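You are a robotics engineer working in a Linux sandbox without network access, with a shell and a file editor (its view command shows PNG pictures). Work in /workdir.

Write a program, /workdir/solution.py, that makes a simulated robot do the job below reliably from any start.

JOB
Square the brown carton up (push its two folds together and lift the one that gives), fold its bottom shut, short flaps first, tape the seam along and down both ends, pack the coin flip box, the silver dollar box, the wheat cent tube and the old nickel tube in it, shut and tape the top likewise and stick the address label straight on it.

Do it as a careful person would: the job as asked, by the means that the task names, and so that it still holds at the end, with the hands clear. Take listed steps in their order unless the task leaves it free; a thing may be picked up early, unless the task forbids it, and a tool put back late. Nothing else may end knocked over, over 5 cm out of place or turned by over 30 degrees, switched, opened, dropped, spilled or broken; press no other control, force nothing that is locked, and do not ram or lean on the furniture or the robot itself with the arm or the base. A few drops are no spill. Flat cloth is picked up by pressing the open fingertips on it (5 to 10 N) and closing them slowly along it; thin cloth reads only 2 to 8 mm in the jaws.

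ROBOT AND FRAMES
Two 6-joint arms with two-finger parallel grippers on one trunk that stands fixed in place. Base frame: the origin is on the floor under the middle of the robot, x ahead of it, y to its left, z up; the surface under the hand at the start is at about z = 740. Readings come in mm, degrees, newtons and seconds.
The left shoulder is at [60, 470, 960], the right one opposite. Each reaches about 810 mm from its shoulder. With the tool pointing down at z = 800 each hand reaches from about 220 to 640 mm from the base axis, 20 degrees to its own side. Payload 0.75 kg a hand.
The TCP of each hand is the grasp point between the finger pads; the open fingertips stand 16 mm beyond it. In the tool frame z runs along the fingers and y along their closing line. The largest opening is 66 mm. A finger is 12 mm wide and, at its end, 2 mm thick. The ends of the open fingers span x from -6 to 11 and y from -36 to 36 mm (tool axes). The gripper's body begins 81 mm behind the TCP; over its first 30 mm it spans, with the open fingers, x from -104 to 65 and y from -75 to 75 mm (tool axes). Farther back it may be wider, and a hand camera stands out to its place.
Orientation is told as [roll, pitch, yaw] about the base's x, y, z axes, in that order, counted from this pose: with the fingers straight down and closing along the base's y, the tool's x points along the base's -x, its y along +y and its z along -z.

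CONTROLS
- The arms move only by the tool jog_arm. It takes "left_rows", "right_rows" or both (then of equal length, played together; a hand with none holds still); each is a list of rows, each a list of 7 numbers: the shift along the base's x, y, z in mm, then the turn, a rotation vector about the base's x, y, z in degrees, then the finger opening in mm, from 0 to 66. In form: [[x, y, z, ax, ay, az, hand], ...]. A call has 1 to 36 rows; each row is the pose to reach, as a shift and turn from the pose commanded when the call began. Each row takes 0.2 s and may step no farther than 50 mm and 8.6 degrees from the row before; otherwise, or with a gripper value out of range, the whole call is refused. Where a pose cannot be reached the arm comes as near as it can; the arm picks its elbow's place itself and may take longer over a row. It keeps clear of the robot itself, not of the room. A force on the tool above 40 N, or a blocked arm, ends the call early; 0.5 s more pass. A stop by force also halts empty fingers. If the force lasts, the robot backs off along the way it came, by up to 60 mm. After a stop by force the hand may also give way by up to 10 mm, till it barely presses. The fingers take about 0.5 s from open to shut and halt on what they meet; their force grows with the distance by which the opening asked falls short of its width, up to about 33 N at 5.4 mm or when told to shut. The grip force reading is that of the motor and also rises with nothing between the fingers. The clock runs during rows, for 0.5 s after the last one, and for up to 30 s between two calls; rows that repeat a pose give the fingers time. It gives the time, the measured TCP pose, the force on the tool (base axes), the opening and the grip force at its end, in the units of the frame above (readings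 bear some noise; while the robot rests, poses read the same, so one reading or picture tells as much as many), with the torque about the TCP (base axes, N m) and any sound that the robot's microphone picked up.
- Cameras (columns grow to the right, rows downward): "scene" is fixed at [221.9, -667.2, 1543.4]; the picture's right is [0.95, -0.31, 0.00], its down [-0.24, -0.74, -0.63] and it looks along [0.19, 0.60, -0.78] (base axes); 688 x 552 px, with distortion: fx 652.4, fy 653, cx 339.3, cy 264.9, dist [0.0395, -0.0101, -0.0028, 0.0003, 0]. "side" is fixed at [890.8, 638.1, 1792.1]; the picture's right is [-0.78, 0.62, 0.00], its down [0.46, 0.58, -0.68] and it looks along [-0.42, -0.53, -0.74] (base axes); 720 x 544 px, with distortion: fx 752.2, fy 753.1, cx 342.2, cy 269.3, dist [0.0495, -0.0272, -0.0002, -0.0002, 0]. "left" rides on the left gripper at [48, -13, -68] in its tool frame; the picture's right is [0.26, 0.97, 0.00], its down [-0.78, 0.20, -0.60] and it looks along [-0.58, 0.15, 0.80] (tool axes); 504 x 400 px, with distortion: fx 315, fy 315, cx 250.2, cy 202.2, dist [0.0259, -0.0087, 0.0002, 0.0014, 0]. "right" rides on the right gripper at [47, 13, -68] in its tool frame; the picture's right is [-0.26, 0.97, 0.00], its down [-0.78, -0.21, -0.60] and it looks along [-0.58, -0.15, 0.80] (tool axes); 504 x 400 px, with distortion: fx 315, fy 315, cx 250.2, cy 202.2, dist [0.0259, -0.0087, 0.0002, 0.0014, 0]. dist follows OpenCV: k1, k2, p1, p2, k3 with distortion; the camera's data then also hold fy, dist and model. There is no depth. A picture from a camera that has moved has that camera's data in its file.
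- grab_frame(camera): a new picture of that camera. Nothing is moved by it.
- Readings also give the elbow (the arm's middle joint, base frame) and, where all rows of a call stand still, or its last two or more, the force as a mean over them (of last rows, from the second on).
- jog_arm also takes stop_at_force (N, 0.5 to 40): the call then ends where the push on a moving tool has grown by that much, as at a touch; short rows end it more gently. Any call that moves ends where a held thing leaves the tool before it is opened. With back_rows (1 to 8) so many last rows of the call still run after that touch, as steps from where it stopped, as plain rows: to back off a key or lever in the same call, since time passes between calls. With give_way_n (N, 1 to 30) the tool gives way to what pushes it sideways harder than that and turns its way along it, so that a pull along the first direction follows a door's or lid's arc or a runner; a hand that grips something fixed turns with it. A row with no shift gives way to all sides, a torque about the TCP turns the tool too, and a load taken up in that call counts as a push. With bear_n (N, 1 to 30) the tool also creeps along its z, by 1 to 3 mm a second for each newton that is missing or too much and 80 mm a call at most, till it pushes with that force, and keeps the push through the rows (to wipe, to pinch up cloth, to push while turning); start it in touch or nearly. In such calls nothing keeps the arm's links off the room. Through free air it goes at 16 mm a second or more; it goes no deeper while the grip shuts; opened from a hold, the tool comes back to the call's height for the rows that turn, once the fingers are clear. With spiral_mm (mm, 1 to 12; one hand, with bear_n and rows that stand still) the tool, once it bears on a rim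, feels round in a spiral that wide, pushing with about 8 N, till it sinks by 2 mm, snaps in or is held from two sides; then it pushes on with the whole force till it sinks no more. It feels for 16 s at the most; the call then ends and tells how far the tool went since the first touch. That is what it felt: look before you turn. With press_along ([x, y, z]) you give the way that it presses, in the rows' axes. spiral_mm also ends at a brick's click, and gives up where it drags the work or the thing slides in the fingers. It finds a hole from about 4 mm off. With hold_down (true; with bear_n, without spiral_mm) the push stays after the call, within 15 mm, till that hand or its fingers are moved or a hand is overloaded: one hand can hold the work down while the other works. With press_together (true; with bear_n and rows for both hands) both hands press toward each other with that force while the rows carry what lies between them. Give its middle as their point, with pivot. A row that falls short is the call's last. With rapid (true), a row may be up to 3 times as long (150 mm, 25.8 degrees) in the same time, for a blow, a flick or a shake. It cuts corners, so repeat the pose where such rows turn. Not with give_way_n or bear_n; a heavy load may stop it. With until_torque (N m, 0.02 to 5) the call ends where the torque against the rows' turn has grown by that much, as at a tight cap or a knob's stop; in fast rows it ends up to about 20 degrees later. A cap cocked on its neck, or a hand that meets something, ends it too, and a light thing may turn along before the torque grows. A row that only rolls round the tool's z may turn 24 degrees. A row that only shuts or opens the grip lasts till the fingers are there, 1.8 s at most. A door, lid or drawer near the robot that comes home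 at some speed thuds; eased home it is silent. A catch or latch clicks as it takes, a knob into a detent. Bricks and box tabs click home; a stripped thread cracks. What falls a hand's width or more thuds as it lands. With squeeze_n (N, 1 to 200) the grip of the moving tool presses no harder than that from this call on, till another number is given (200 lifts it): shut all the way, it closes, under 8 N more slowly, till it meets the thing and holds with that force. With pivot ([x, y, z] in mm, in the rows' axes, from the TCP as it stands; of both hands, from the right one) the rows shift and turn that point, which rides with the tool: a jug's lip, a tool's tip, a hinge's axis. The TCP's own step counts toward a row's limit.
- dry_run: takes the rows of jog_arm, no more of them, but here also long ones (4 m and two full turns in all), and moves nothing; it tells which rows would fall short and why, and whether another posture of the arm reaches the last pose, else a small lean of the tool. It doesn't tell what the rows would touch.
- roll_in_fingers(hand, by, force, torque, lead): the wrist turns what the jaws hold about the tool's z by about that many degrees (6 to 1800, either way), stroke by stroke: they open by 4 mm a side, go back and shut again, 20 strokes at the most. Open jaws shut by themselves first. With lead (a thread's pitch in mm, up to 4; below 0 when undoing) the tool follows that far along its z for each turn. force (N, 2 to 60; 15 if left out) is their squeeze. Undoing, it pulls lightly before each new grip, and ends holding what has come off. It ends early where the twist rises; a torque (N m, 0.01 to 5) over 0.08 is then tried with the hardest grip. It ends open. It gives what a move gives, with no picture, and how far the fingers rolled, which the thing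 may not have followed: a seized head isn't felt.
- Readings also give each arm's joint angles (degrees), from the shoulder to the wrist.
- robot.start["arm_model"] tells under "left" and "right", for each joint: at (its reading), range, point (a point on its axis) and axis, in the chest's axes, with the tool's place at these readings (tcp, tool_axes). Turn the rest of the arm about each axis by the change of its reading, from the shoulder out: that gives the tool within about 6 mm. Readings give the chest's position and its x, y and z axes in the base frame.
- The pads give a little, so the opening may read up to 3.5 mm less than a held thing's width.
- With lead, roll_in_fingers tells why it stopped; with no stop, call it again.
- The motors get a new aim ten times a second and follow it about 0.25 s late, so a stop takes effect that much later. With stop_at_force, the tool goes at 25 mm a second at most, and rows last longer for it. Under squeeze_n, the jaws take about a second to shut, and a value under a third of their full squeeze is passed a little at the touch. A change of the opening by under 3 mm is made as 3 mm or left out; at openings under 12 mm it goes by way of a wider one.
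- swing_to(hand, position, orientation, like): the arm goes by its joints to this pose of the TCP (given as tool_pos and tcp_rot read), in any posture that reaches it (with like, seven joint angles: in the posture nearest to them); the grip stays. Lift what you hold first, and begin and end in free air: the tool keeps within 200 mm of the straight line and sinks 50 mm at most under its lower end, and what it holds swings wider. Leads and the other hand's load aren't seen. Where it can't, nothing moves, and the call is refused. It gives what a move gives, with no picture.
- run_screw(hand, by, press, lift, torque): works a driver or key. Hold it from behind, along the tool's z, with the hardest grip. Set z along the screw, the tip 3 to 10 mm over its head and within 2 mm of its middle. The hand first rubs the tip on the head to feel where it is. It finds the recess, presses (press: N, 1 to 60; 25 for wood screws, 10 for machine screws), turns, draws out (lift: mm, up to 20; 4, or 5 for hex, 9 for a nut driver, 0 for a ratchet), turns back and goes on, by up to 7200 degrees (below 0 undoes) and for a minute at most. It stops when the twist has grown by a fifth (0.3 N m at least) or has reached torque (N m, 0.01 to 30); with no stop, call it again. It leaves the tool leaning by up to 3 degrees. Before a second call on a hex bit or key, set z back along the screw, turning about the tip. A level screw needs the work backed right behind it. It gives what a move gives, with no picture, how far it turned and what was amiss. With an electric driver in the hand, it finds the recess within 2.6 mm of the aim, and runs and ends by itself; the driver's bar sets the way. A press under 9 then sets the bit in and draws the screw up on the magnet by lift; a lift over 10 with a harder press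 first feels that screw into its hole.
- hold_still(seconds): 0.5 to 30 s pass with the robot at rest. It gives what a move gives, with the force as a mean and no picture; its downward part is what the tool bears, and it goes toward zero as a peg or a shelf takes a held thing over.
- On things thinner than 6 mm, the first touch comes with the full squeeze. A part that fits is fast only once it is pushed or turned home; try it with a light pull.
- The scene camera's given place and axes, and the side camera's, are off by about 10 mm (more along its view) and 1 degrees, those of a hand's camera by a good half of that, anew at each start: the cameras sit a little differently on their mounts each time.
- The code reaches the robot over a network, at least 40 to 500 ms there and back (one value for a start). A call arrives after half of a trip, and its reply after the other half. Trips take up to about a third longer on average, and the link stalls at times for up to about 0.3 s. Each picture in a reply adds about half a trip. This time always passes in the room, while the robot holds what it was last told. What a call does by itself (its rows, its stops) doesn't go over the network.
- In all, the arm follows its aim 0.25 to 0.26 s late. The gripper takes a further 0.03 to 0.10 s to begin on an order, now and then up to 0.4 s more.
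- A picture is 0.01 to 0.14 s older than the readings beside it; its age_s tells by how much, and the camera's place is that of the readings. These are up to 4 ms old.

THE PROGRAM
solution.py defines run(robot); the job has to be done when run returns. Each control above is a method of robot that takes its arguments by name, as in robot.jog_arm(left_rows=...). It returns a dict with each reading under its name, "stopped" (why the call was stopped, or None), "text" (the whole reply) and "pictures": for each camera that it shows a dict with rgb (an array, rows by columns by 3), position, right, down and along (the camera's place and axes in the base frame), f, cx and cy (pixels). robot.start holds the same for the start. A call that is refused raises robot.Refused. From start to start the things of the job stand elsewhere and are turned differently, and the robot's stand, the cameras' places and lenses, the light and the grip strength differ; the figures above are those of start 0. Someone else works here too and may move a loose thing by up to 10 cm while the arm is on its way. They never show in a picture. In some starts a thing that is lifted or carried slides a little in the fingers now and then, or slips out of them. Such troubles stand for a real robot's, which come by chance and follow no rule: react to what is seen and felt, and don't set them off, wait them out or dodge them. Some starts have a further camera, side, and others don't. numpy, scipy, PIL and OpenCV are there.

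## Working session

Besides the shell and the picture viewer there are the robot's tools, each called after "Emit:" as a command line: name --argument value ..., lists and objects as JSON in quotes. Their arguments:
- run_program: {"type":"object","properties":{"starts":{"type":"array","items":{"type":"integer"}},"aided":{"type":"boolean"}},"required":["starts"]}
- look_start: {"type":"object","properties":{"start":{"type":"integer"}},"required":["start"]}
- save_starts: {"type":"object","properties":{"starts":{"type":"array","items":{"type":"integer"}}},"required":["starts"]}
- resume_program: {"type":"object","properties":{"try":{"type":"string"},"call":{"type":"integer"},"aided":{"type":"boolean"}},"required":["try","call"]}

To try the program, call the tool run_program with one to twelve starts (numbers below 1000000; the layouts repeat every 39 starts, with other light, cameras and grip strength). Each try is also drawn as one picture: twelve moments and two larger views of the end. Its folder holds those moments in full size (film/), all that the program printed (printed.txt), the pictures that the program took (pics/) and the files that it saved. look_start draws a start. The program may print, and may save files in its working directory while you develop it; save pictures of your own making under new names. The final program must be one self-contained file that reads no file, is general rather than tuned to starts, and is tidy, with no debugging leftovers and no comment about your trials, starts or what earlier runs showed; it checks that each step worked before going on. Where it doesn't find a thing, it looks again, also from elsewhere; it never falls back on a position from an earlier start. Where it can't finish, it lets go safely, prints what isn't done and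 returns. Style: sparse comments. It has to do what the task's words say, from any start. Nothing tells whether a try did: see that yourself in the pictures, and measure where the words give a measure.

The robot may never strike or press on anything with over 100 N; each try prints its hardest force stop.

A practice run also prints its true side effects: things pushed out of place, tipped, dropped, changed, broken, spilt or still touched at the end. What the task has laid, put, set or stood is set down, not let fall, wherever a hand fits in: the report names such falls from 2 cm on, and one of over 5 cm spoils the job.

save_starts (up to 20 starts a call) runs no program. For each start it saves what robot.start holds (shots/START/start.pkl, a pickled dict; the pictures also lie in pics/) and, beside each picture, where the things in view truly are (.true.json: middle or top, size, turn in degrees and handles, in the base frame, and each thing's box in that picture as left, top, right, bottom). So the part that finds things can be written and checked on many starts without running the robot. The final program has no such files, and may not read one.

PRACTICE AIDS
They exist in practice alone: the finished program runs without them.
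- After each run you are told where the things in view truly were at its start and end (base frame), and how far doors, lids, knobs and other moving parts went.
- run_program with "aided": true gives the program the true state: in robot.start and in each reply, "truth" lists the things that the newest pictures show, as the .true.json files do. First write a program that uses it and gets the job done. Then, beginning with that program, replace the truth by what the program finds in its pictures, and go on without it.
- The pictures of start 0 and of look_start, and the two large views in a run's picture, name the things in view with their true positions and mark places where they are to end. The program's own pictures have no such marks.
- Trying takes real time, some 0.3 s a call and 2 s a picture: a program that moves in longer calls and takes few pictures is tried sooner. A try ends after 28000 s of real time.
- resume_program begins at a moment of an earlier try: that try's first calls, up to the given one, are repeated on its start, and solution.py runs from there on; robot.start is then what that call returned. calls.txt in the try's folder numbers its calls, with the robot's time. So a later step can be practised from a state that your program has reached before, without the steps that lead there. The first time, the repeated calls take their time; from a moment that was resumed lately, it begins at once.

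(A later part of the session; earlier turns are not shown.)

```bash
cd /workdir; cat src/f_job.py
```

```text
# ---------------------------------------------------------------- finding things

SURVEY = {
    'left': ((-43, -27, 137, -70, 31, 95), (-20, 28, 82, -64, 74, 41), (-2, 30, 80, -59, 74, 63),
             (-4, 18, 71, -65, 62, -85), (-7, -21, 107, -46, 89, -43), (-58, 17, 93, 68, 52, -57),
             (-61, -3, 121, 37, 72, -8), (-58, 5, 89, 50, 60, 118), (-55, 7, 92, 45, 29, 127)),
    'right': ((47, 20, 85, -39, 86, 30), (61, 18, 78, -37, 96, 37), (0, 20, 66, 35, 87, 52),
              (-14, -15, 105, 0, 100, 0), (27, 14, 90, -29, 25, -85), (-3, 28, 81, 67, 90, -40),
              (-28, -6, 120, 25, 100, -33), (3, -33, 142, 61, 46, -101))}

# A thing's shape, the lowest and highest x, y and azimuth to try, the steps between, the least match, and its size.
Sought = namedtuple('Sought', 'shape low high step least size', defaults=[()])
SOUGHT = {'table edge': Sought(lying(TABLE_EDGE), (100, 0, -8), (400, 0, 8), (4, 1, .5), 15),
          'leaflet': Sought(lying(LEAFLET), (480, -520, -40), (860, 150, 40), (12, 16, 4), 20),
          'carton': Sought(lying(FLAT), (280, -460, -140), (660, 60, -40), (10, 10, 4), 7),
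          'gun': Sought(lying(GUN, 769), (180, -820, -70), (660, -250, 100), (14, 14, 10), 15),
          'feeder': Sought(lying(FEEDER), (400, -120, -70), (780, 420, 70), (10, 10, 10), 15),
          'board': Sought(lying(BOARD), (230, -80, 0), (600, 460, 172), (14, 14, 8), 10)}
FALLEN = {name: [Sought(lying(part), (180, -330, 0, 745), (640, 500, 340, 745), (12, 12, 20, 4), 14, size)
                 for size, part in faces(*GOODS[name])] for name in GOODS}
SOUGHT.update({name: ways[0]._replace(low=(180, -180, 0, 745), high=(640, 500, 160, 745)) for name, ways in FALLEN.items()})


class Finder(Planner):
    def __init__(self, robot):
        super().__init__(robot)
        self.fixed_cameras = [name for name in robot.start['pictures'] if name not in ('left', 'right')]
        self.fixes, self.woods = {}, {}
        self.fallen = set()
        self.sleeve = self.box = None
        self.quarters = 0  # turns that the carton has made since its bottom was taped

    def picture(self, name):
        return self.corrected(View(name, self.call('grab_frame', camera=name)['pictures'][name], self))

    def corrected(self, view):
        view.eye, view.axes = view.placed(self.fixes.get(view.name, np.zeros(12)))
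        view.wood = self.woods.get(view.name, view.wood)
        return view

    def pictures(self, *arms):
        return [self.picture(name) for name in [arm.name for arm in arms] + self.fixed_cameras]

    def survey(self):
        """Shows the table to the cameras from many sides, calibrates arms and cameras by it and finds the things."""
        self.things['unseen'] = [block(vec(600, 0, TABLE), 0, (800, 1800, 100))]
        self.put('leaflet', vec(560, -200, 0))
        self.things['leaflet'] = [b._replace(half=b.half + 240 * Y) for b in self.things['leaflet']]
        for arm in self.arms:
            self.swing(arm, arm.goal + vec(0, -2, 1, 0, 0, 0))
        self.park()
        views = self.pictures(*self.arms)
        for arm in self.arms:
            for posture in SURVEY[arm.name]:
                self.travel(arm, vec(*posture), rest=2)
                views.append(self.picture(arm.name))
            views += self.pictures()
            self.park(arm)
        tracks = feature_tracks(views)
        self.calibrate(views, tracks)
        tops = []
        for name, height in (('feeder', 815), ('coin flip box', 788), ('silver dollar box', 774)):
            found = self.seek(name, views)
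            tops += [level(found.pose, height)] * int(found.match > SOUGHT[name].least)
        self.calibrate(views, tracks, tops)
        for arm in self.arms:
            arm.offset = self.fixes[arm.name][:6]
            arm.goal = arm.goal + arm.offset
        missing = [name for name in SOUGHT if not self.recognise(name, views)]
        for name in missing:
            self.locate(name, near=False)
        del self.things['unseen']

    def calibrate(self, views, tracks, tops=()):
        self.fixes = calibrate(views, tracks, tops)
        if 'left' not in self.fixes or 'right' not in self.fixes:
            raise Failed('a hand camera could not be calibrated')
        table = lattice(range(350, 600, 10), range(-600, 300, 10), [TABLE])
        for name in {view.name for view in views}:
            own = [self.corrected(view) for view in views if view.name == name]
            self.woods[name] = np.median(np.vstack([v.rgb[v.pixels(table)][v.clear[v.pixels(table)] > 0] for v in own]), 0)
        for view in views:
            self.corrected(view).cache = {key: view.cache[key] for key in view.cache if not isinstance(key, tuple)}

    def seek(self, name, views, reach=None):
        found = []
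        for shape, low, high, step, _, size in FALLEN[name] if name in self.fallen else [SOUGHT[name]]:
            low, high, step = np.array([low, high, step], float)
            if reach:
                low[:2], high[:2] = self.places[name][:2] - reach, self.places[name][:2] + reach
            best = search(views, shape, lattice(*map(np.arange, low, high + step / 2, step)), 0.6 * step)
            found.append(best._replace(pose=np.r_[best.pose, size]))
        return max(found, key=lambda f: f.match)

    def recognise(self, name, views, reach=None):
        found = self.seek(name, views, reach)
        if found.match < SOUGHT[name].least or name in GOODS and not shows(views, name, top_of(found.pose)):
            return False
        self.put(name, found.pose)
        return True

    def view_from(self, arm, target, turn=0, distance=380, dip=52):
        """A picture of a point by a hand's camera, from the side of its own shoulder or turned from there."""
        facing = azimuth_of(target - arm.shoulder) + turn

        def way(choice):
            return looking(arm, target, distance + choice[2], facing + choice[0], choice[1])

        def parts(choice):
            yield self.ease(arm, [way(choice)], ignore=(), fingers=True, held=arm.held)
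            yield self.room(arm, arm.solve(*way(choice)[:2])[None], arm.width)[0] / 30 if slack(arm.solve(*way(choice)[:2])) > 0 else -1

        choice, ease = cheapest(lattice(range(-40, 41, 10), dip + vec(-17, -7, 3, 13), (0, 60, 120)), parts,
                                lambda c: abs(c[0]) / 100 + abs(c[1] - dip) / 100 + c[2] / 400)
        if ease <= 0:
            return []
        if abs(arm.solve(*way(choice)[:2]) - arm.goal).max() > 12 or not arm.idle:
            arm.width = arm.width if len(arm.held) else OPEN
            self.travel(arm, way(choice), rest=2)
        arm.idle = True
        return [self.picture(arm.name)]

    def looks(self, target, arms, distance=380, right_turn=0):
        """Views of a point, more and from further sides each time that they are asked for."""
        views = []
        for turns, farther in (((-22, 22), 0), ((50, -50), 100), ((0, 75), 200)):
            for arm in arms:
                for turn in turns[len(arms) - 1:]:
                    views += self.view_from(arm, target, turn * arm.side + right_turn * (arm is self.right),
                                            distance + farther + 150 * (arm is not arms[-1]))
            views += self.pictures()
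            yield views

    def locate(self, name, near=True):
        sought = SOUGHT[name]
        target = level(self.places[name] if near else np.mean([sought.low, sought.high], 0), TABLE + 20)
        arm = self.left if target[1] > 0 else self.right
        for i, views in enumerate(self.looks(target, [arm], 420)):
            if self.recognise(name, views, 130 if near and i == 0 else None):
                return self.places[name]
        raise Failed(f'the {name} is not to be seen')

    def still_there(self, name, *arms):
        """Looks from where the hands are, and tells whether a thing lies where it was seen last."""
        before = self.places[name]
        if not self.recognise(name, self.pictures(*arms), 130):
            self.locate(name)
            return False
        now = self.places[name]
        return norm(now[:2] - before[:2]) < 12 and abs(wrap(now[2] - before[2], 90 if name in GOODS else 360)) < 8

    def see_carton(self, stands=False):
        """Finds the carton as it lies, flat or opened, and tells instead whether it stands, if that may be."""
        middle = level(self.sleeve, TABLE + 75)
        self.things['carton'] = [block(level(middle, TABLE), self.sleeve[2], (330, 250, 160))]
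        if stands:
            self.things['carton'].append(block(level(self.place, TABLE), 0, (330, 330, 250)))
        for i, views in enumerate(self.looks(middle, self.arms, 430)):
            shifts = np.arange(-50 - 50 * i, 51 + 50 * i, 10)
            found = search(views, sleeve, self.sleeve * (1, 1, 1, 0) + lattice(
                shifts, shifts, range(-12 - 8 * i, 13 + 8 * i, 4), range(2, 125, 6)), (6, 6, 2.5, 4))
            upright = stands and fit_box(views, upright_flaps(self.place, UPSIDE_DOWN), 140, False)
            if upright and upright.match > max(found.match, LEAST_MATCH):
                self.note_box(upright.pose, UPSIDE_DOWN)
                return
            if found.pose[3] < 6 and self.recognise('carton', views):
                return self.note_flat()
            if found.match > LEAST_MATCH:
                x, y, azimuth, shear = self.sleeve = found.pose
                centre = vec(x, y, TABLE) + 75 * cos(shear) * heading(azimuth)
                self.places['carton'] = np.r_[(vec(x, y, 0) + 75 * heading(azimuth))[:2], azimuth]
                self.things['carton'] = [block(centre, azimuth, (224 + 150 * abs(cos(shear)), 246, 4 + 150 * sin(shear)))]
                return
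        raise Failed('the carton is not to be seen')

    def note_flat(self):
        pose = self.places['carton']
        self.sleeve = np.r_[(level(pose) - 75 * heading(pose[2]))[:2], pose[2], 0]

    def note_box(self, pose, height):
        self.box = Box(pose, height)
        self.things['carton'] = [self.box.block]

    def see_gun(self):
        """How the gun sits in the right hand, as the left hand on the seam sees it."""
        found = search([self.picture('left')], held_gun(*self.right.pose), lattice(range(-35, 26, 5), range(10, 76, 2)), (3, 1.2))
        say('  gun in hand', found.pose, found.match)
        return found

    def see_box(self, expected, arms=None, taped=False):
        """The standing carton, sought round the place where it should be and with the flaps that it should have."""
        self.things['carton'] = [expected.block]
        for i, views in enumerate(self.looks(expected.at(0, 0, -10), arms or self.arms, right_turn=62 * taped)):
            for reach in (40, 130)[i > 0:]:
                found = fit_box(views, expected, reach, taped)
                if found.match > LEAST_MATCH + 3 * (reach == 40) - i:
                    self.note_box(found.pose, expected.height)
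                    return views
        raise Failed('the carton is not to be seen')

    def see_roll(self):
        """Finds the carton with its bottom taped, on whichever side it rests."""
        middle = level(self.box.rim, TABLE + 100)
        self.things['carton'] = [block(level(middle, TABLE), self.box.azimuth, (250, 250, 175))]
        grid = self.box.pose[:3] + lattice(range(-130, 131, 10), range(-130, 131, 10), range(-40, 41, 5))
        for views in self.looks(middle, self.arms, 420):
            found = [search(views, rolled(quarters), grid, (6, 6, 3), keep=2) for quarters in range(4)]
            second, best = np.argsort([f.score for f in found])[-2:]
            if found[best].match > 11 and found[best].score > 1.4 * found[second].score:
                self.quarters, box = best, upright_flaps(found[best].pose, UPRIGHT)
                if best == 2:
                    return self.note_box(fit_box(views, box, 10, False).pose, UPRIGHT)
                return self.note_box(shut(box).pose, UPSIDE_DOWN)
        raise Failed('the carton is not to be seen')

    def check_box(self, *arms, taped=False):
        """Raises if the cameras, from where they are, see the carton elsewhere than before."""
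        found = fit_box(self.pictures(*arms), self.box, 120, taped)
        say('  check box', found.pose, found.match)
        if found.match > LEAST_MATCH and norm((found.pose - self.box.pose)[:3] * (1, 1, 2)) > 12:
            self.note_box(found.pose, self.box.height)
            raise Failed('the carton has been moved')

    def tape_shares(self):
        """Looks at the shut carton, and tells how much of the right end, the seam and the left end is taped."""
        views = self.see_box(shut(self.box), taped=True)
        box, shares = self.box, []
        for points, normal, arm in (([box.at(-112, 0, -d) for d in (12, 17, 22, 27)], -box.along, self.right),
                                    ([box.at(a, 0, 2) for a in range(-100, 101, 10)], Z, None),
                                    ([box.at(112, 0, -d) for d in (12, 17, 22, 27)], box.along, self.left)):
            tint = tape_tint(views, box, np.array(points), normal)
            if arm and np.isnan(tint).any():
                turn = np.clip(wrap(azimuth_of(-normal) - azimuth_of(points[0] - arm.shoulder)), -70, 70)
                tint = tape_tint(views + self.view_from(arm, points[0], turn, 270, 40), box, np.array(points), normal)
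            say('  tape', (100 * tint).round())
            shares.append(np.mean(~(tint < 0.09)))
        return shares

    def seen_inside(self, name):
        """Whether the right hand, from above the open carton, sees a good's colour in it."""
        views = self.view_from(self.right, self.box.at(0, 0, -90), dip=80)
        for view in views:
            view.wood = 0.6 * view.wood
        return shows(views, name, self.box.rim + lattice(range(-66, 67, 3), range(-99, 100, 3), [0]) @ about(2, self.box.azimuth - 90).T)

    def label_on_feeder(self):
        pose = self.places['feeder']
        spots = level(pose, TABLE + 75) + lattice((-10, 15, 40), (-34, 34), [0]) @ about(2, pose[2]).T
        white = [view.colour('white', 1)[view.pixels(spots)].mean() for view in self.pictures(self.left)]
        say('  label on feeder', white)
        return max(white) > 30

    def see_label(self):
        """Where the label lies on the carton (along, across and turn), or None unless it lies flat."""
        views, box = self.see_box(self.box, taped=True), self.box
        found = search(views, lying(LABEL, box.height + 3), np.r_[box.pose[:3]] + lattice(
            range(-70, 71, 7), range(-70, 71, 7), range(-40, 41, 8)), (4, 4, 4))
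        off = level(found.pose - box.pose[:3])
        say('  label', off @ box.along, off @ box.across, found.pose[2] - box.azimuth, found.match)
        return vec(off @ box.along, off @ box.across, found.pose[2] - box.azimuth) if found.match > 35 else None


LEAST_MATCH = 13


def top_of(pose):
    """Points all over the top of a good."""
    x, y, z = pose[4:]
    return level(pose, pose[3]) + lattice(np.arange(-x / 2, x / 2, 3), np.arange(-y / 2, y / 2, 3), [z]) @ about(2, pose[2]).T


def shows(views, name, points):
    """Whether a good's own colour is seen at some of these points."""
    say('  shows', name, [np.sum(view.colour(GOODS[name][0], 1)[view.pixels(points)] > 25) for view in views]) if len(views) == 1 else 0
    return any(np.sum(view.colour(GOODS[name][0], 1)[view.pixels(points)] > 25) >= 6 for view in views)


def fit_box(views, expected, reach, taped):
    shape, loose = standing(expected.height, taped), vec(1, 1, 1, 1, *[not taped] * 4)
    shifts = np.arange(-reach, reach + 1, 10)
    shears = (-10, 0, 10) if expected.height > UPRIGHT and not taped else [0]
    grid = expected.pose + lattice(shifts, shifts, shifts / 2, shears, *[[0]] * 4)
    pose = search(views, shape, grid, vec(6, 6, 3, 3, 4, 4, 4, 4) * loose, keep=2).pose
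    for i in () if taped else range(4, 8):
        scan = np.tile(pose, (64, 1))
        scan[:, i] = np.linspace(-30, 159, 64)
        surprise = np.minimum(1, ((scan[:, i] - expected.pose[i]) / 25) ** 2)
        pose = scan[(scores(views, shape, scan, 2) - 600 * surprise).argmax()]
    return search(views, shape, pose[None], vec(2, 2, 1, 1.5, 2, 2, 2, 2) * loose, keep=1)


def tape_tint(views, box, points, normal):
    """How much the carton's colour at points of the seam differs from that beside them; nan where unseen."""
    tint = np.full(len(points), np.nan)
    for view in views:
        rows, columns = view.pixels(points[:, None] + vec(-14, -8, 8, 14, -44, -38, 38, 44)[:, None] * box.across)
        colour = np.log(cv2.GaussianBlur(view.rgb, (0, 0), 0.8)[rows, columns] + 10.0)
        seen = view.clear[rows, columns].all(1) & (unit(view.eye - points) @ normal > 0.3)
        change = np.median(colour[:, :4], 1) - np.median(colour[:, 4:], 1)
        tint = np.fmax(tint, np.where(seen & (change[:, 0] > -0.3), norm(change), np.nan))
    return tint
```

```bash
cd /workdir; cat src/e_plan.py
```

```text
# ---------------------------------------------------------------- where to work

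def strain(eases):
    """Cost of a choice, from how comfortable each of its parts is."""
    return sum((1 - ease) ** 2 + 3 * (ease < 0) for ease in eases)


def cheapest(choices, parts, bias=lambda choice: 0):
    """The choice of least strain and bias, and the ease of its tightest part."""
    best, least, tightest = None, np.inf, -1
    for choice in sorted(choices, key=bias):
        cost, eases = bias(choice), []
        if cost >= least:
            break
        for ease in parts(choice):
            eases.append(min(ease, 1))
            cost += strain(eases[-1:])
            if cost >= least:
                break
        else:
            best, least, tightest = choice, cost, min(eases)
    return best, tightest


def upright_flaps(place, height):
    return Box(np.r_[place[:3], 90, 0, 0, 0, 0], height)


def shut(box):
    return Box(np.r_[box.pose[:4], 90, 90, 90, 90], box.height)


def sheet_outline(pose):
    return level(pose, TABLE + 4) + outline((-185, 185), (-123, 123), 0, 30)[:, 0] @ about(2, pose[2]).T


class Planner(Rig):
    """Knows where things are, and chooses where and how the arms can work among them."""

    def __init__(self, robot):
        super().__init__(robot)
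        self.places = {}

    def put(self, name, pose):
        self.places[name] = pose
        foot, turn = level(pose, TABLE), about(2, pose[2])
        if name == 'leaflet':
            axes = turn @ about(1, 30)
            self.things[name] = [Block(foot + axes @ vec(70, 0, 140), axes, vec(70, 212, 170))]
        elif name in GOODS:
            self.things[name] = [block(level(pose, pose[3]), pose[2], pose[4:])]
        elif name in FOOTPRINTS:
            self.things[name] = [block(foot + turn @ vec(x, y, 0), pose[2], size) for x, y, size in FOOTPRINTS[name]]

    def footing(self, points):
        """How far points lie behind the table's front edge."""
        edge = self.places['table edge']
        return (points - level(edge)) @ heading(edge[2])

    def closing_eases(self, box):
        left, right = self.arms
        around = box.at(0, 0, TABLE + 4 - box.height) + outline((-113, 113), (-78, 78), 0, 40)[:, 0] @ about(2, box.azimuth).T
        yield self.gaps(around, ('table', 'carton')).min() / 25
        yield min(self.footing(box.at(65, -75)) / 15, self.footing(box.at(110, -75)) / 50 + 1)
        pinch, bend, meet, _, press = near_flap_ways(box)
        yield self.ease(left, pinch + bend[-1:])
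        pinch, bend = far_flap_ways(box)
        yield self.ease(left, pinch + bend[::5] + side_hold_ways(box, bend[-1], 70, 140)[::2])
        yield self.ease(right, meet[::2] + press[-1:])
        for flap in (box.left, box.right):
            pinch, bend = short_fold_ways(box, flap)
            yield self.ease(right, pinch + bend[4::6] + crease_ways(box, flap)[0][::3])
        yield self.taping_ease(box, DIPPED, 0)

    def taping_ease(self, box, grip, lean):
        runs = tape_ways(box, grip, lean)
        return self.ease(self.right, runs[0] + runs[1][2::3] + runs[2][:6] + runs[4], ('carton', 'gun'), held=gun_balls(grip))

    def taping(self, box, grip):
        """Runs of the gun, which leans a little where the arm cannot hold it upright."""
        lean, ease = cheapest(range(-12, 13, 2), lambda c: [self.taping_ease(box, grip, c)], lambda c: abs(c) / 12)
        if ease < 0:
            raise Failed('the tape gun cannot be led along the seam')
        return tape_ways(box, grip, lean)

    def flipping_eases(self, box):
        yield self.gaps(np.array([box.at(end, -215, TABLE + 88 - box.height) for end in (-110, 110)]), ['carton']).min() / 20
        yield self.footing(box.at(30, -85)) / 15
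        for arm, ways in zip(self.arms, flip_ways(box)):
            yield self.ease(arm, ways[::3])

    def side_hold(self, box, hold):
        choice = cheapest(lattice((60, 72, 84), (140, 144, 148, 152)), lambda c: [self.ease(self.left, side_hold_ways(box, hold, *c))],
                          lambda c: c[0] / 200 + c[1] / 20)[0]
        return side_hold_ways(box, hold, *choice)

    def gun_ways(self, pose):
        """The grasp on the gun, twisted a little where the wrist cannot roll far enough, and the ways up from it."""
        def ways(twist, back):
            return gun_grasp(pose, twist), gun_lifting_ways(gun_grasp(pose, twist), back)

        def parts(choice):
            grasp, lifting = ways(*choice)
            yield self.ease(self.right, [grasp, lifting[1], lifting[-1]], ignore=['gun'])

        return ways(*cheapest(lattice(range(-12, 13, 2), (0, 30, 60, 90)), parts, lambda c: abs(c[0]) / 14 + c[1] / 200)[0])

    def peeling(self):
        """How the left hand is twisted for taking the label."""
        def parts(twist):
            yield self.ease(self.left, sum(peeling_ways(self.places['feeder'], twist), []), ignore=('feeder', 'carton'))

        return cheapest(range(-48, 49, 6), parts, lambda twist: abs(twist) / 50)[0]

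    def labelling(self, box, twist):
        return cheapest((40, 35, 45, 30, 50), lambda dip: [self.ease(self.left, labelling_ways(box, dip, twist))],
                        lambda dip: abs(dip - 40) / 200)

    def work_place(self):
        """Where the carton is to stand: x, y and the azimuth of its left end."""
        def parts(place):
            high, low = upright_flaps(place, UPSIDE_DOWN), upright_flaps(place, UPRIGHT)
            yield from self.closing_eases(high)
            yield from self.flipping_eases(high)
            yield from self.closing_eases(low)
            yield self.labelling(low, twist)[1]
            self.things['carton'] = [low.block]
            for name in GOODS:
                if norm(self.places[name][:2] - low.at(110)[:2]) < 200:
                    yield max(self.grasp(arm, name, self.places[name])[1] for arm in self.arms)

        kept, twist = self.things['carton'], self.peeling()
        best = cheapest(lattice(range(368, 490, 15), range(-231, -70, 15), range(112, 139, 5)), parts,
                        lambda place: norm((place - vec(428, -156, 122)) / vec(300, 300, 60)))
        self.things['carton'] = kept
        return best

    def squaring(self, pose, leans=None):
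        """How the left hand leans for squaring the flat carton where it lies, and the ease of that."""
        a = heading(pose[2])
        fold = level(pose, TABLE + 3) - 193 * a

        def parts(lean):
            for arm, ways in zip(self.arms, opening_ways(fold, fold + 228 * a, pose[2], lean)):
                ways = [shifted(ways[0], (6 - 8 * arm.side) * a)] + ways[3:7:3] + ways[9:14] + ways[-3:]
                yield self.ease(arm, ways)
                yield self.ease(arm, ways[:-3], ignore=('carton', 'table'), fingers=True) + 0.25
                yield self.ease(arm, ways[-3:], ignore=('carton', 'table'), fingers=True) / 2 + 0.5

        return cheapest(leans or fold_leans(pose[2]), parts, lambda lean: abs(lean[0] - pose[2] - 12) / 100 + lean[1] / 100)

    def standing_up(self, pose, place):
        """How the right hand is turned for standing the carton up, and the ease of that."""
        def parts(twist):
            reach, carry = standing_ways(pose, upright_flaps(place, UPSIDE_DOWN), twist)
            yield self.ease(self.right, reach + carry)

        return cheapest(range(-30, 46, 15), parts, lambda twist: abs(twist) / 150)

    def squaring_place(self, pose, place):
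        """Where to slide the flat carton so that both hands can square it and the right one can stand it up."""
        def parts(to):
            on_the_way = np.array([sheet_outline(pose + k * (to - pose)) for k in np.linspace(0, 1, 5)])
            free = self.gaps(on_the_way, ('table', 'carton')).min(1)
            if norm(to - pose):
                yield min(free[-1] / 20, free[-1] / 2, (free.min() - min(0, free[0]) + 3) / 10)
            a, t = heading(to[2]), heading(to[2] + 90)
            yield min(self.footing(level(to) + end * a - 25 * t) for end in (-195, 195)) / 25
            yield self.squaring(to, leans)[1]
            yield self.standing_up(np.r_[(level(to) - 75 * a)[:2], to[2], 88], place)[1]

        leans, shifts = fold_leans(pose[2]), lattice(range(-165, 61, 15), range(-150, 181, 15), [0])
        return cheapest(pose + shifts, parts, lambda to: norm(to - pose) / 600 + 0.25 * (norm(to - pose) > 0))

    def grasp(self, arm, name, pose, tilts=None):
        """Azimuth and tilt for a grasp on a good, and its ease; the right hand leans as it must in the carton."""
        size, ignore = pose[4:], (name, 'table', 'board')
        tilts = tilts or ((0, 12, 24, 36) if arm is self.left else (25,))

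        def parts(choice):
            way = good_grasp(pose, *choice)
            yield self.ease(arm, [way, shifted(way, 90 * Z), hovering(way)], ignore=[name])
            fingers = way.p + lattice([-4, 6], vec(-1, 1) * (way.width / 2 + 3), [14, -10]) @ way.R.T
            yield self.gaps(fingers, ignore).min() / 6

        turns = range(0, 360, 90 if abs(size[0] - size[1]) < 3 else 180)
        return cheapest([(pose[2] + turn, tilt) for turn in turns for tilt in tilts], parts,
                        lambda choice: choice[1] / 150)

    def handover_place(self, name, tilt):
        """Where the left hand can set a good down for the right one."""
        board, size = self.places['board'], self.places[name][4:]

        def pose_at(spot):
            inside = (abs((level(spot) - level(board)) @ about(2, board[2]))[:2] < (110, 85)).all()
            return np.r_[spot, TABLE + 8 * inside, size]

        def parts(spot):
            pose = pose_at(spot)
            rim = level(pose, pose[3] + 5) + outline(size[0] * vec(-.5, .5), size[1] * vec(-.5, .5), 0, 20)[:, 0] @ about(2, pose[2]).T
            yield min(self.footing(rim).min() / 15, self.gaps(rim, ('table', 'board', name)).min() / 18)
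            beyond = (abs((rim - level(board)) @ about(2, board[2]))[:, :2] - (110, 85)).max(1)
            yield 1 - beyond.max() / 10 if pose[3] > TABLE else beyond.min() / 12
            yield self.grasp(self.right, name, pose)[1]
            yield self.grasp(self.left, name, pose, [tilt])[1]

        spot, ease = cheapest(lattice(range(240, 520, 20), range(-80, 200, 20), range(20, 121, 20)), parts,
                              lambda spot: norm((spot - vec(320, 50, 66)) / vec(900, 900, 300)))
        return pose_at(spot), ease


FOOTPRINTS = {'gun': ((9, 0, (128, 24, 45)), (128, 24, (110, 72, 58)), (128, 24, (72, 110, 58)), (210, -15, (74, 62, 56))),
              'feeder': ((14, 0, (142, 120, 76)),), 'board': ((0, 0, (220, 170, 8)),),
              'carton': ((0, 0, (370, 246, 14)),)}
```

```bash
cd /workdir; cat tools/sub.py; cat dev/dev.py; cat tools/full.sh tools/res.sh; cat /tmp/t81.py; cat tools/shots.py; cat src/c_fit.py
```

```text
def sub(f,*pairs):
    f='/workdir/'+f; s=open(f).read()
    for a,b in zip(pairs[::2],pairs[1::2]):
        assert s.count(a)==1,(f,a,s.count(a)); s=s.replace(a,b)
    open(f,'w').write(s)
def cut(f,a,b,new):
    """replaces from the start of a up to the start of b"""
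    f='/workdir/'+f; s=open(f).read(); assert s.count(a)==1,(f,a,s.count(a)); i=s.index(a); j=s.index(b,i+1) if b else len(s)
    open(f,'w').write(s[:i]+new+s[j:])
"""development harness: logging, saving and resuming"""
import sys,pickle,os,time,cv2,numpy as np
sys.path.insert(0,'/workdir/dev')
import sol
from sol import *
np.set_printoptions(precision=1,suppress=True,linewidth=170)
OUT=open('out.txt','a',buffering=1)
def say(*a,**k): print(*a,file=OUT,**k)
sol.say=say
def pack(v):
    d=dict(v.__dict__); d['cache']={}; d['rgb']=cv2.imencode('.png',v.rgb)[1]; d['arm']=v.arm and v.arm.name; d['postures']={a.name:x for a,x in v.postures.items()}; return d
def unpack(d,arms):
    v=View.__new__(View); v.__dict__.update(d); v.rgb=cv2.imdecode(d['rgb'],1); A={a.name:a for a in arms}; v.arm=A.get(d['arm']); v.postures={A[n]:x for n,x in d['postures'].items()}; v.cache={}; return v
class Dev(Job):
    n=0; t=0; truth={}; times={}
    def __init__(s,robot):
        super().__init__(robot); s.truth={}; s.shots=[]; s.cases=[]; s.note(robot.start)
    def note(s,r):
        for t in r.get('truth') or []: s.truth[t['name']]=dict(t,n=s.n)
        s.t=r.get('t',s.t)
    def call(s,control,**k):
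        s.n+=1
        t0,t1=time.time(),s.t
        try: r=super().call(control,**k)
        except Exception as e: say(f'#{s.n} EXC',control,e); s.n-=0; raise
        s.note(r); s.reply=r
        s.times[control]=s.times.get(control,0)+vec(1,time.time()-t0,s.t-t1,len(k.get('left_rows') or k.get('right_rows') or ())*.2)
        if 'left_tool_pos' in r: s.last={k:v for k,v in r.items() if k not in('pictures','truth')}
        for a in s.arms:
            if norm(vec(*r.get(a.name+'_contact_force',[0])))>29 and control!='grab_frame': say(f'#{s.n} F{a.name[0]}%.0f'%norm(vec(*r[a.name+'_contact_force'])),end=' ')
        if r.get('stopped'): say(f'#{s.n} STOP',r['stopped'][:150])
        x=[l for l in r.get('text','').split('\n') if l and not l.startswith(('left_','right_','t:','chest','left joints','right joints','stopped','stops so far','heard'))]
        if x and control!='grab_frame': say(f'#{s.n} TEXT',*[l[:200] for l in x])
        if s.watch and control!='grab_frame': s.peek(*[a for a in s.arms if a.name+'_rows' in k])
        return r
    def check(s,reply,arms):
        with open('rests.pkl','ab') as f:
            for a in arms: pickle.dump(dict(n=s.n,arm=a.name,goal=a.goal,sense=a.sense,push=a.push,sent=a.sent,read=a.read,offset=a.offset,held=len(a.held),rows=reply.get('heard'),err=a.pose[0]-a.way.p),f)
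        super().check(reply,arms)
    def move(s,arm,*ways,**k):
        super().move(arm,*ways,**k)
        if k.get('turn')==3 and len(arm.held) and ways[-1].push[:2].any() and len(ways)<12: say('  at left wall err',(arm.pose[0]-arm.way.p)@about(2,s.box.azimuth),s.n)
    watch=()
    def peek(s,*arms):
        n=s.n; T={}
        for c in s.watch:
            r=s.call('grab_frame',camera=c); T.update({t['name']:t for t in r.get('truth') or []})
            cv2.imwrite(f'w_{n:04d}_{c}.jpg',r['pictures'][c]['rgb'][...,::-1])
        c=T.get('brown carton')
        say(f'#{n}',*[f"{a.name[0]} {a.pose[0]} w{a.opening:.1f} F{vec(*s.last[a.name+'_contact_force'])}" for a in arms],c and (c['centre'],c['yaw'],c['tilt']),' '.join(''.join(w[0] for w in k.split()[2:-1])+'%.0f'%t['now'] for k,t in T.items() if k.endswith(('flap','wall'))))
    def picture(s,name):
        v=super().picture(name); v.n=s.n; v.truth=s.reply.get('truth'); s.shots.append({'n':v.n}); f=open('shots.pkl','ab'); pickle.dump(pack(v),f); f.close(); return v
    def state(s): return {k:v for k,v in s.__dict__.items() if k not in('robot','shots','reply','views') and not callable(v)}
    def fresh(s,views): return {t['name']:t for v in views for t in v.truth or []}
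    def recognise(s,name,views,reach=None):
        t0=time.time(); seek=s.seek; got=[]; s.seek=lambda *a:got.append(seek(*a)) or got[0]
        try: ok=super().recognise(name,views,reach)
        finally: del s.seek
        f=got[0]; tr=true_pose(name,s.fresh(views)); e=''
        if tr is not None: e=f.pose[:len(tr)]-tr; e[2]=wrap(e[2],90 if 'dollar' in name else 180 if name in GOODS or name=='board' else 360)
        s.cases.append(('thing',name,[v.n for v in views],f,tr))
        say(f'#{s.n} {name}',f.pose,'m%.0f'%f.match,'err',e,'' if ok else 'MISSED'); return ok
    def see_box(s,expected,arms=None,**k):
        n=s.n
        try: V=super().see_box(expected,arms,**k)
        except Failed: say(f'#{s.n} box MISSED',sol.LAST.pose,'m%.0f'%sol.LAST.match,s.truth.get('brown carton')); raise
        finally: s.cases.append(('box',expected,[v['n'] for v in s.shots if v['n']>n],k))
        say(f'#{s.n} box',s.box.pose,'m%.0f'%sol.LAST.match,box_error(s.box,s.fresh(V))); return V
    def see_roll(s):
        n=s.n
        try: super().see_roll()
        finally: say(f'#{s.n} roll',s.quarters,s.box.pose,'m%.0f'%sol.LAST.match,box_error(s.box,{k:t for k,t in s.truth.items() if t['n']>n}))
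    def see_carton(s,**k):
        n=s.n; near=s.sleeve
        try: return super().see_carton(**k)
        finally:
            s.cases.append(('sleeve',near,[v['n'] for v in s.shots if v['n']>n])); T={k:t for k,t in s.truth.items() if t['n']>n}
            say(f'#{s.n} sleeve',s.sleeve,'true m%.0f'%sol.LAST.match,*[(T[k]['centre'],T[k]['yaw'],T[k]['tilt']) for k in T if k=='brown carton'],*[T[k]['now'] for k in T if k.endswith('wall')])
    def go(s,first=0,last=99):
        try:
            for i,(_,step) in enumerate(s.steps()):
                if first<=i<=last:
                    t0=time.time(); step(); s.save(str(i)); say(f'== {i} {step.__name__} done, real {time.time()-t0:.0f}')
        except Exception:
            import traceback; say(traceback.format_exc()[-700:])
        finally: s.dump(); say('doubts',s.doubts,'times',{k:np.round(v).tolist() for k,v in s.times.items()})
    def save(s,name):
        pickle.dump(s.state(),open(f'st_{name}.pkl','wb')); say('SAVED',name,'call',s.n,'t',s.t,end=' ') 
    def grip(s,arm,width,**k):
        r=super().grip(arm,width,**k)
        if width==0 and r>6: say(f'  grip {arm.name[0]} {r:.1f} {s.last[arm.name+"_finger_force"]}N',end=' ')
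        return r
    def see_gun(s):
        f=super().see_gun(); t=s.truth.get('red tape gun'); say('   true gun tilt',t and (t['tilt'],s.n-t['n'])); return f
    def dump(s): pickle.dump((s.state(),s.shots),open('log.pkl','wb'))
def shots_of(run):
    if not os.path.exists(run+'/shots.pkl'): return pickle.load(open(run+'/log.pkl','rb'))[1]
    f=open(run+'/shots.pkl','rb'); shots=[]
    while f.peek(1): shots.append(pickle.load(f))
    return shots
def load(run,keep=lambda n:True):
    st,shots=pickle.load(open(run+'/log.pkl','rb')); j=Dev.__new__(Dev); j.__dict__.update(st)
    shots=shots_of(run)
    views=[unpack(d,j.arms) for d in shots if keep(d['n'])]
    for v in views: j.corrected(v)
    return j,views
class Fake:
    """stands in for the robot: goes where it is told"""
    Refused=RuntimeError
    def __init__(s,n): s.start=pickle.load(open(f'/workdir/shots/{n}/start.pkl','rb'))
def resume(robot,run,name):
    j=Dev.__new__(Dev); j.__dict__.update(pickle.load(open(f'/workdir/runs/{run}/st_{name}.pkl','rb'))); j.robot=robot; j.shots=[]; j.cases=[]; j.note(robot.start); j.reply=robot.start
    for a in j.arms: a.take(robot.start); a.__dict__.setdefault('trim',np.zeros(6)); a.__dict__.setdefault('idle',True); a.__dict__.setdefault('in_step',True)
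    return j
def true_flat(j):
    T={k:t for k,t in j.truth.items() if t['n']==j.n}
    if 'brown carton' in T: t=T['brown carton']; return vec(*t['centre'][:2],t['yaw'])
    t=T['brown carton back wall']; c=np.array(t['centre']); a=unit(level(np.array(t['pivot'])-c)); return vec(*(c-150*a)[:2],azimuth_of(a))

_search=sol.search
def search_(*a,**k): sol.LAST=_search(*a,**k); return sol.LAST
sol.search=search_
def true_pose(name,T):
    def tr(n,d=0,dyaw=0,key='centre'):
        if n in T: t=T[n]; return vec(*(np.reshape(t[key],-1)+d*heading(t['yaw']+dyaw))[:2],t['yaw']+dyaw)
    if name in GOODS: return np.r_[tr(name,0,90*('tube' in name)),T[name]['foot_top_z'][0]] if name in T else None
    return {'carton':lambda:tr('brown carton',75),'gun':lambda:tr('red tape gun',key='handles'),'feeder':lambda:tr('address label',0,90),'board':lambda:tr('goods board'),'leaflet':lambda:tr('carton leaflet',-95,90)}.get(name,lambda:None)()
def box_error(b,T):
    o={}
    for k,t in T.items():
        if k.endswith(('bottom' if b.height>UPRIGHT else 'top')+' flap'):
            n=min(('left','right','near','far'),key=lambda n:norm(getattr(b,n).hinge-t['pivot'])); f=getattr(b,n); d=f.hinge-t['pivot']
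            o[n]=f"{n[0]}{t['now']:.0f}({d@b.along:.0f},{d@b.across:.0f},{d[2]:.0f})"
    return 'true '+' '.join(o[n] for n in('left','right','near','far') if n in o)
cd /workdir; python3 tools/build.py
cat > solution.py <<X
import sys; sys.path.insert(0,'/workdir/dev')
from dev import *
def run(robot):
    j=Dev(robot); ${3:-pass}; j.go(${1:-0},${2:-99})
X
# res.sh run state first last [python]
cd /workdir; python3 tools/build.py
cat > solution.py <<X
import sys; sys.path.insert(0,'/workdir/dev')
from dev import *
def run(robot):
    j=resume(robot,'$1','$2'); ${5:-pass}; j.go($3,$4)
X
import sys; sys.path.insert(0,'/workdir/dev')
import os; os.chdir('/tmp')
from dev import *
for run in sys.argv[1:]:
    j,V=load('/workdir/runs/'+run)
    c=[c for c in j.cases if c[0]=='box'][0]
    views=[v for v in V if v.n in c[2]]; T=j.fresh(views)
    for e in (c[1],c[1].sheared(180-j.sleeve[3])):
        t=time.time(); f=fit_box(views,e,40,False); print(run,len(views),e.pose[:4],f.pose,'%.0f m%.1f'%(f.score,f.match),box_error(Box(f.pose,e.height),T),'%.1f'%(time.time()-t))
"""shots.py run n1 n2 ...: montage of logged pictures"""
import sys; sys.path.insert(0,'/workdir/dev')
import os; os.chdir('/tmp')
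from dev import *
ims=[]
for arg in sys.argv[1:]:
    if 'start' in arg: S=shots_of('/workdir/runs/'+arg); continue
    n,*crop=arg.split(':'); d=min(S,key=lambda d:abs(d['n']-int(n))); im=cv2.imdecode(d['rgb'],1)
    if crop: x,y,w=map(int,crop[0].split(',')); im=im[y:y+w*4//5,x:x+w]
    im=cv2.resize(im,(500,400),interpolation=cv2.INTER_CUBIC); cv2.putText(im,f"{d['n']} {d['name']}",(4,14),0,.5,(255,255,0),1); ims.append(im)
while len(ims)%3: ims.append(0*ims[0])
cv2.imwrite('/workdir/v/a.jpg',np.vstack([np.hstack(ims[i:i+3]) for i in range(0,len(ims),3)])[...,::-1])
# ---------------------------------------------------------------- shapes

# Dots are points on edges with the edge's direction, plates a corner and two sides, spots points by colour.
Part = namedtuple('Part', 'dots plates spots', defaults=(np.zeros((0, 3, 3)), {}))


def line(*corners, pitch=12):
    dots = []
    for a, b in zip(np.array(corners, float), corners[1:]):
        n = max(2, round(norm(b - a) / pitch))
        dots += [(a + (k + 0.5) / n * (b - a), unit(b - a)) for k in range(n)]
    return np.array(dots)


def outline(x, y, z, pitch=12):
    return line(*[(x[i], y[j], z) for i, j in ((0, 0), (1, 0), (1, 1), (0, 1), (0, 0))], pitch=pitch)


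def circle(centre, radius, count):
    return np.array([(centre + radius * heading(a), heading(a + 90)) for a in np.arange(count) * 360 / count])


def lattice(*ranges):
    return np.stack(np.meshgrid(*ranges, indexing='ij'), -1).reshape(-1, len(ranges)).astype(float)


def cuboid(x, y, z, pitch=10):
    low, high = np.transpose([x, y, z]).astype(float)
    sides = np.diag(high - low)
    plates = [(corner, s * sides[i - 1], s * sides[i - 2]) for i in range(3) for corner, s in ((low, 1), (high, -1))]
    uprights = [line((a, b, z[0]), (a, b, z[1]), pitch=pitch) for a in x for b in y]
    return Part(np.vstack([outline(x, y, h, pitch) for h in z] + uprights), np.array(plates))


def lying(part, height=TABLE):
    """The shape of a part that rests on something; its pose is x, y, azimuth and, if given, height."""
    return lambda pose: [(part, np.c_[pose[:, :2], pose[:, 3] if pose.shape[1] > 3 else np.full(len(pose), height)],
                          about(2, pose[:, 2]))]


def evidence(views, shape, poses, blur, rough=False):
    """For each pose and each dot or spot of a shape: the support summed over the views, and how many see it."""
    points, ways, plates, colours = [], [], [], []
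    for part, p, R in shape(poses):
        dots = part.dots[::4 if rough else 1]
        turn = np.swapaxes(R, 1, 2)
        points.append(p[:, None] + dots[:, 0] @ turn)
        ways.append(dots[:, 1] @ turn)
        plates.append(part.plates @ turn[:, None] + vec(1, 0, 0)[:, None] * p[:, None, None])
        colours += [(name, p[:, None] + spots @ turn) for name, spots in part.spots.items()]
    points = np.concatenate(points + [spots for _, spots in colours], 1, dtype=np.float32)
    ways, plates = np.concatenate(ways, 1, dtype=np.float32), np.concatenate(plates, 1, dtype=np.float32)
    opaque = plates.shape[1] and not rough
    if opaque:
        normal = unit(np.cross(plates[:, :, 1], plates[:, :, 2]))
        gauge = np.concatenate([plates[:, :, 1:] / norm(plates[:, :, 1:])[..., None] ** 2, normal[:, :, None]], 2)
        origin = (gauge @ plates[:, :, 0, :, None])
        a, b, h = np.moveaxis(gauge @ np.swapaxes(points, 1, 2)[:, None] - origin, 2, 0)
    support, seen = np.zeros((2,) + points.shape[:2], np.float32)
    n = ways.shape[1]
    for view in views:
        rows, columns = view.pixels(points)
        shown = view.clear[rows, columns]
        if not shown.any():
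            continue
        if opaque:
            ea, eb, eh = np.moveaxis(gauge @ view.eye.astype(np.float32)[:, None] - origin, 2, 0)
            t = h / (h - eh + 1e-6)
            shown = shown * ~((t > 0) & (t < 1) & (abs(h) > 2.2) & (abs(a + t * (ea - a) - 0.5) < 0.51)
                              & (abs(b + t * (eb - b) - 0.5) < 0.51)).any(1)
        d = ways @ (view.axes @ view.K.T).astype(np.float32)
        angle = np.arctan2(d[..., 1] - rows[:, :n] * d[..., 2], d[..., 0] - columns[:, :n] * d[..., 2])
        bins = np.rint(angle * View.BINS / np.pi).astype(int) % View.BINS
        rows, columns = rows >> (blur >= 2), columns >> (blur >= 2)
        values, first = [view.edges(blur)[bins, rows[:, :n], columns[:, :n]]], n
        for name, spots in colours:
            span = slice(first, first + spots.shape[1])
            values.append(view.colour(name, blur)[rows[:, span], columns[:, span]])
            first = span.stop
        support += np.hstack(values) * shown
        seen += shown
    return support, seen


def scores(views, shape, poses, blur, rough=False):
    chunks = np.array_split(poses, len(poses) // (4000 if rough else 150) + 1)
    return np.concatenate([evidence(views, shape, chunk, blur, rough)[0].sum(1) for chunk in chunks])


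def refine(views, shape, pose, spread, blurs=(4, 2, 2, 1, 1, 1, 1)):
    """Climbs to the pose near the given one that the views support best."""
    chance = np.random.default_rng(0)
    mean = pose
    for i, blur in enumerate(blurs):
        steps = chance.normal(size=(120, len(pose))) * (chance.random((120, len(pose))) < 0.6)
        tried = np.vstack([pose, mean, pose + steps * spread * 0.65 ** i])
        score = scores(views, shape, tried, blur)
        order = np.argsort(-score)
        pose, mean = tried[order[0]], tried[order[:6]].mean(0)
    return pose, score.max()


Found = namedtuple('Found', 'pose score match')


def search(views, shape, grid, spread, keep=3):
    """The best pose of a shape, from the most promising ones of a grid; match is its mean support."""
    score, found = scores(views, shape, grid, 4, rough=True), []
    for _ in range(keep):
        seed = grid[score.argmax()]
        found.append(refine(views, shape, seed, vec(*spread)))
        score[(abs(grid - seed) <= 3 * vec(*spread)).all(1)] = -np.inf
    pose, total = max(found, key=lambda f: f[1])
    support, seen = evidence(views, shape, pose[None], 1)
    return Found(pose, total, support.sum() / max(seen.sum(), seen.size / 2))


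def coloured(part, **spots):
    return part._replace(spots={name: np.array(points, float) for name, points in spots.items()})


def flat_carton():
    def at(u, v):
        return u, v, min(12.5, 12.5 + (u + 35) * 0.035)
    edges = [line(at(-185, v), at(-35, v), at(185, v)) for v in (-123, -48, 48, 123)]
    edges += [line(at(u, -123), at(u, 123)) for u in (-184, 184)]
    edges += [line(at(u, 52 * s), at(u, 123 * s), pitch=8) for u in (-38, -32) for s in (-1, 1)]
    return Part(np.vstack(edges))


def tape_gun():
    """Its origin is the middle of the handle, x runs to the roll and z along the roll's axis."""
    handle = cuboid((-55, 73), (-10, 10), (-14, 14))
    hub = vec(128, 24, 25)
    rims = [circle(hub, 55, 28), circle(hub, 38, 24), circle(ROLLER + 25 * Z, 11, 6)]
    return coloured(handle._replace(dots=np.vstack([handle.dots] + rims)),
                    red=np.vstack([lattice(range(-45, 70, 12), [0], [14]), circle(hub, 26, 8)[:, 0]]),
                    orange=circle(hub, 47, 10)[:, 0], black=[ROLLER + 25 * Z])


def gun_head():
    """The roll, the roller and the tape between them."""
    hub, edges = vec(128, 24, 0), []
    for side in (-24 * Z, 24 * Z):
        edges += [circle(hub + side, 55, 36)[24:], circle(ROLLER + side, 13.5, 12),
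                  line(vec(177, 49, 0) + side, vec(221, -38, 0) + side, pitch=10)]
    edges += [line(rim - 24 * Z, rim + 24 * Z, pitch=5) for rim in (ROLLER + 13.5 * heading(a) for a in (35, 215, 280))]
    tape = ROLLER + lattice(range(-52, 11, 4), [0], (-20, -7, 7, 20)) @ about(2, 35).T
    beside = ROLLER + np.vstack([lattice((17, 21, 25), [0], range(-21, 22, 6)),
                                 lattice(range(-12, 13, 4), [0], (-32, -28, 28, 32))]) @ about(2, 35).T
    return coloured(Part(np.vstack(edges)), orange=tape, plain=beside)


def gun_grip(pose):
    """The tool in the gun's axes, once the gun has slid along its handle and dipped in the fingers."""
    return Way(GUN_GRIP.p + pose[..., :1] * X, about(1, -pose[..., 1]) @ GUN_GRIP.R)


def held_gun(p, R):
    def shape(pose):
        grip = gun_grip(pose)
        axes = R @ np.swapaxes(grip.R, 1, 2)
        return [(GUN_HEAD, p - (axes @ grip.p[..., None])[..., 0], axes)]
    return shape


def label_feeder():
    """Its origin is under the middle of the label, x points into the feeder."""
    body = cuboid((-22, 85), (-60, 60), (0, 75), 20)
    return coloured(body._replace(dots=np.vstack([body.dots, outline((-57, 57), (-38, 38), 75, 5)])),
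                    white=lattice((-52, -25, 0, 25, 52), (-34, 34), [75]),
                    black=np.vstack([lattice((-20, 10, 40, 70), (-49, 49), [75]), lattice([70], (-20, 20), [75])]))


def parcel(size, **spots):
    """A cuboid good; the spots on its top are given as shares of its length and width."""
    x, y, z = size
    return coloured(cuboid((-x / 2, x / 2), (-y / 2, y / 2), (0, z), 7),
                    **{colour: lattice(along, across, [1]) * size for colour, (along, across) in spots.items()})


def faces(colour, size):
    """Sizes and parts of a good as it may lie, its usual way first; a tube has a coloured stripe and cap."""
    x, y, z = size
    if x > 3 * y:
        return [(size, parcel(size, **{colour: (np.linspace(-.4, .4, 12), [0])})),
                (size, parcel(size, white=(np.linspace(-.4, .25, 6), [0]), **{colour: ((.42, .46), (-.25, 0, .25))}))]
    spots = {colour: (np.linspace(-.4, .4, 4), (-.36, 0, .36))}
    return [(s, parcel(s, **spots)) for s in dict.fromkeys([(x, y, z), (x, z, y), (y, z, x)])]


def leaflet():
    def at(up, across):
        return up / 2, across, up * cos(30)
    return coloured(Part(line(at(0, -210), at(0, 210), at(306, 210), at(306, -210), at(0, -210), pitch=25)),
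                    white=[at(up, s) for up in (10, 80, 150, 220, 296) for s in (-202, 202)]
                    + [at(up, s) for up in (8, 298) for s in range(-160, 161, 80)])


def panel(half, length, sides=(-1, 1), end=True):
    """A piece of card that runs along z from a crease on the x axis."""
    edges = [line((s * half, 0, 0), (s * half, 0, length)) for s in sides]
    edges += [line((-half, 0, length), (half, 0, length))] * end
    return Part(np.vstack(edges), np.array([[(-half, 0, 0), (2 * half, 0, 0), (0, 0, length)]], float))


def taped_lid():
    edges = [line((-111, s, -30), (-111, s, 2), (111, s, 2), (111, s, -30), pitch=8) for s in (-24, 24)]
    return coloured(Part(np.vstack(edges), np.array([[(-110, -75, 0), (220, 0, 0), (0, 150, 0)]], float)),
                    orange=lattice(range(-90, 91, 30), (-16, 16), [2]))


def carton_parts(rim, axes, shear, angles, open_below):
    """Walls and flaps of the squared carton; rim is the middle of its upper creases. Without angles it is taped."""
    parts, across = [(LID, rim, axes)] * (angles is None), about(2, -shear)[..., 0]
    for i, (offset, facing) in enumerate(((110 * X, 180 - shear), (-110 * X, -shear),
                                          (-75 * across, 180 + 0 * shear), (75 * across, 0 * shear))):
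        p, R = rim + (axes @ offset[..., None])[..., 0], axes @ about(2, facing)
        down = R @ about(0, 180)
        wall, flap = PANELS[i // 2]
        parts += [(wall, p, down)] + [(flap, p + 96 * down[..., 2], down)] * open_below
        if angles is not None:
            parts.append((flap, p - R[..., 2] * (4 if i < 2 else 0), R @ about(0, -angles[:, i])))
    return parts


def standing(height, taped):
    """The shape of the carton with its upper creases at a height; its pose is that of a Box."""
    return lambda pose: carton_parts(np.c_[pose[:, :2], np.full(len(pose), height)], about(2, pose[:, 2]),
                                     pose[:, 3], None if taped else pose[:, 4:], height > UPRIGHT)


def rolled(quarters):
    """The shape of the carton with its bottom taped, rolled away from the robot out of standing upside down."""
    def shape(pose):
        axes = about(2, pose[:, 2]) @ about(0, 90 * quarters)
        middle = np.c_[pose[:, :2], np.full(len(pose), TABLE + (86, 76)[quarters % 2])]
        return carton_parts(middle + 85 * axes[..., 2], axes, np.full(len(pose), 90), None, True)
    return shape


def sleeve(pose):
    """The shape of the opened carton on its side; the pose is x, y and azimuth of the wall below, and the shear."""
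    axes = about(2, pose[:, 2]) @ about(0, 90) @ about(2, 180)
    middle = np.c_[pose[:, :2], np.full(len(pose), TABLE + 2)] - 75 * (axes @ about(2, pose[:, 3]))[..., 0]
    return carton_parts(middle + 48 * axes[..., 2], axes, 180 - pose[:, 3], np.zeros((len(pose), 4)), True)


def wall_and_flap(half):
    wall = panel(half, 96, sides=[1])
    return wall._replace(dots=np.vstack([wall.dots, line((-half, 0, 0), (half, 0, 0))])), panel(half - 3, 75)


UPSIDE_DOWN, UPRIGHT = 912.0, 838.0  # heights of the upper creases
ROLLER = vec(233, -31.5, 0)
GUN_GRIP = Way(vec(53, 0, 0), leaning(0, 0, 180))  # the tool in the gun's axes
PANELS = wall_and_flap(75), wall_and_flap(110)
FLAT, LID, GUN, GUN_HEAD, FEEDER, LEAFLET = flat_carton(), taped_lid(), tape_gun(), gun_head(), label_feeder(), leaflet()
LABEL = coloured(Part(outline((-57, 57), (-38, 38), 0, 6)), white=lattice((-52, -25, 0, 25, 52), (-34, 34), [0]))
BOARD = coloured(Part(outline((-105, 105), (-80, 80), 8)), green=outline((-99, 99), (-74, 74), 8, 30)[:, 0])
TABLE_EDGE = Part(line((0, -600, 0), (0, 300, 0), pitch=8))
GOODS = {'old nickel tube': ('blue', (85, 28, 28)), 'wheat cent tube': ('red', (85, 28, 28)),
         'coin flip box': ('yellow', (70, 54, 40)), 'silver dollar box': ('purple', (54, 54, 26))}
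```

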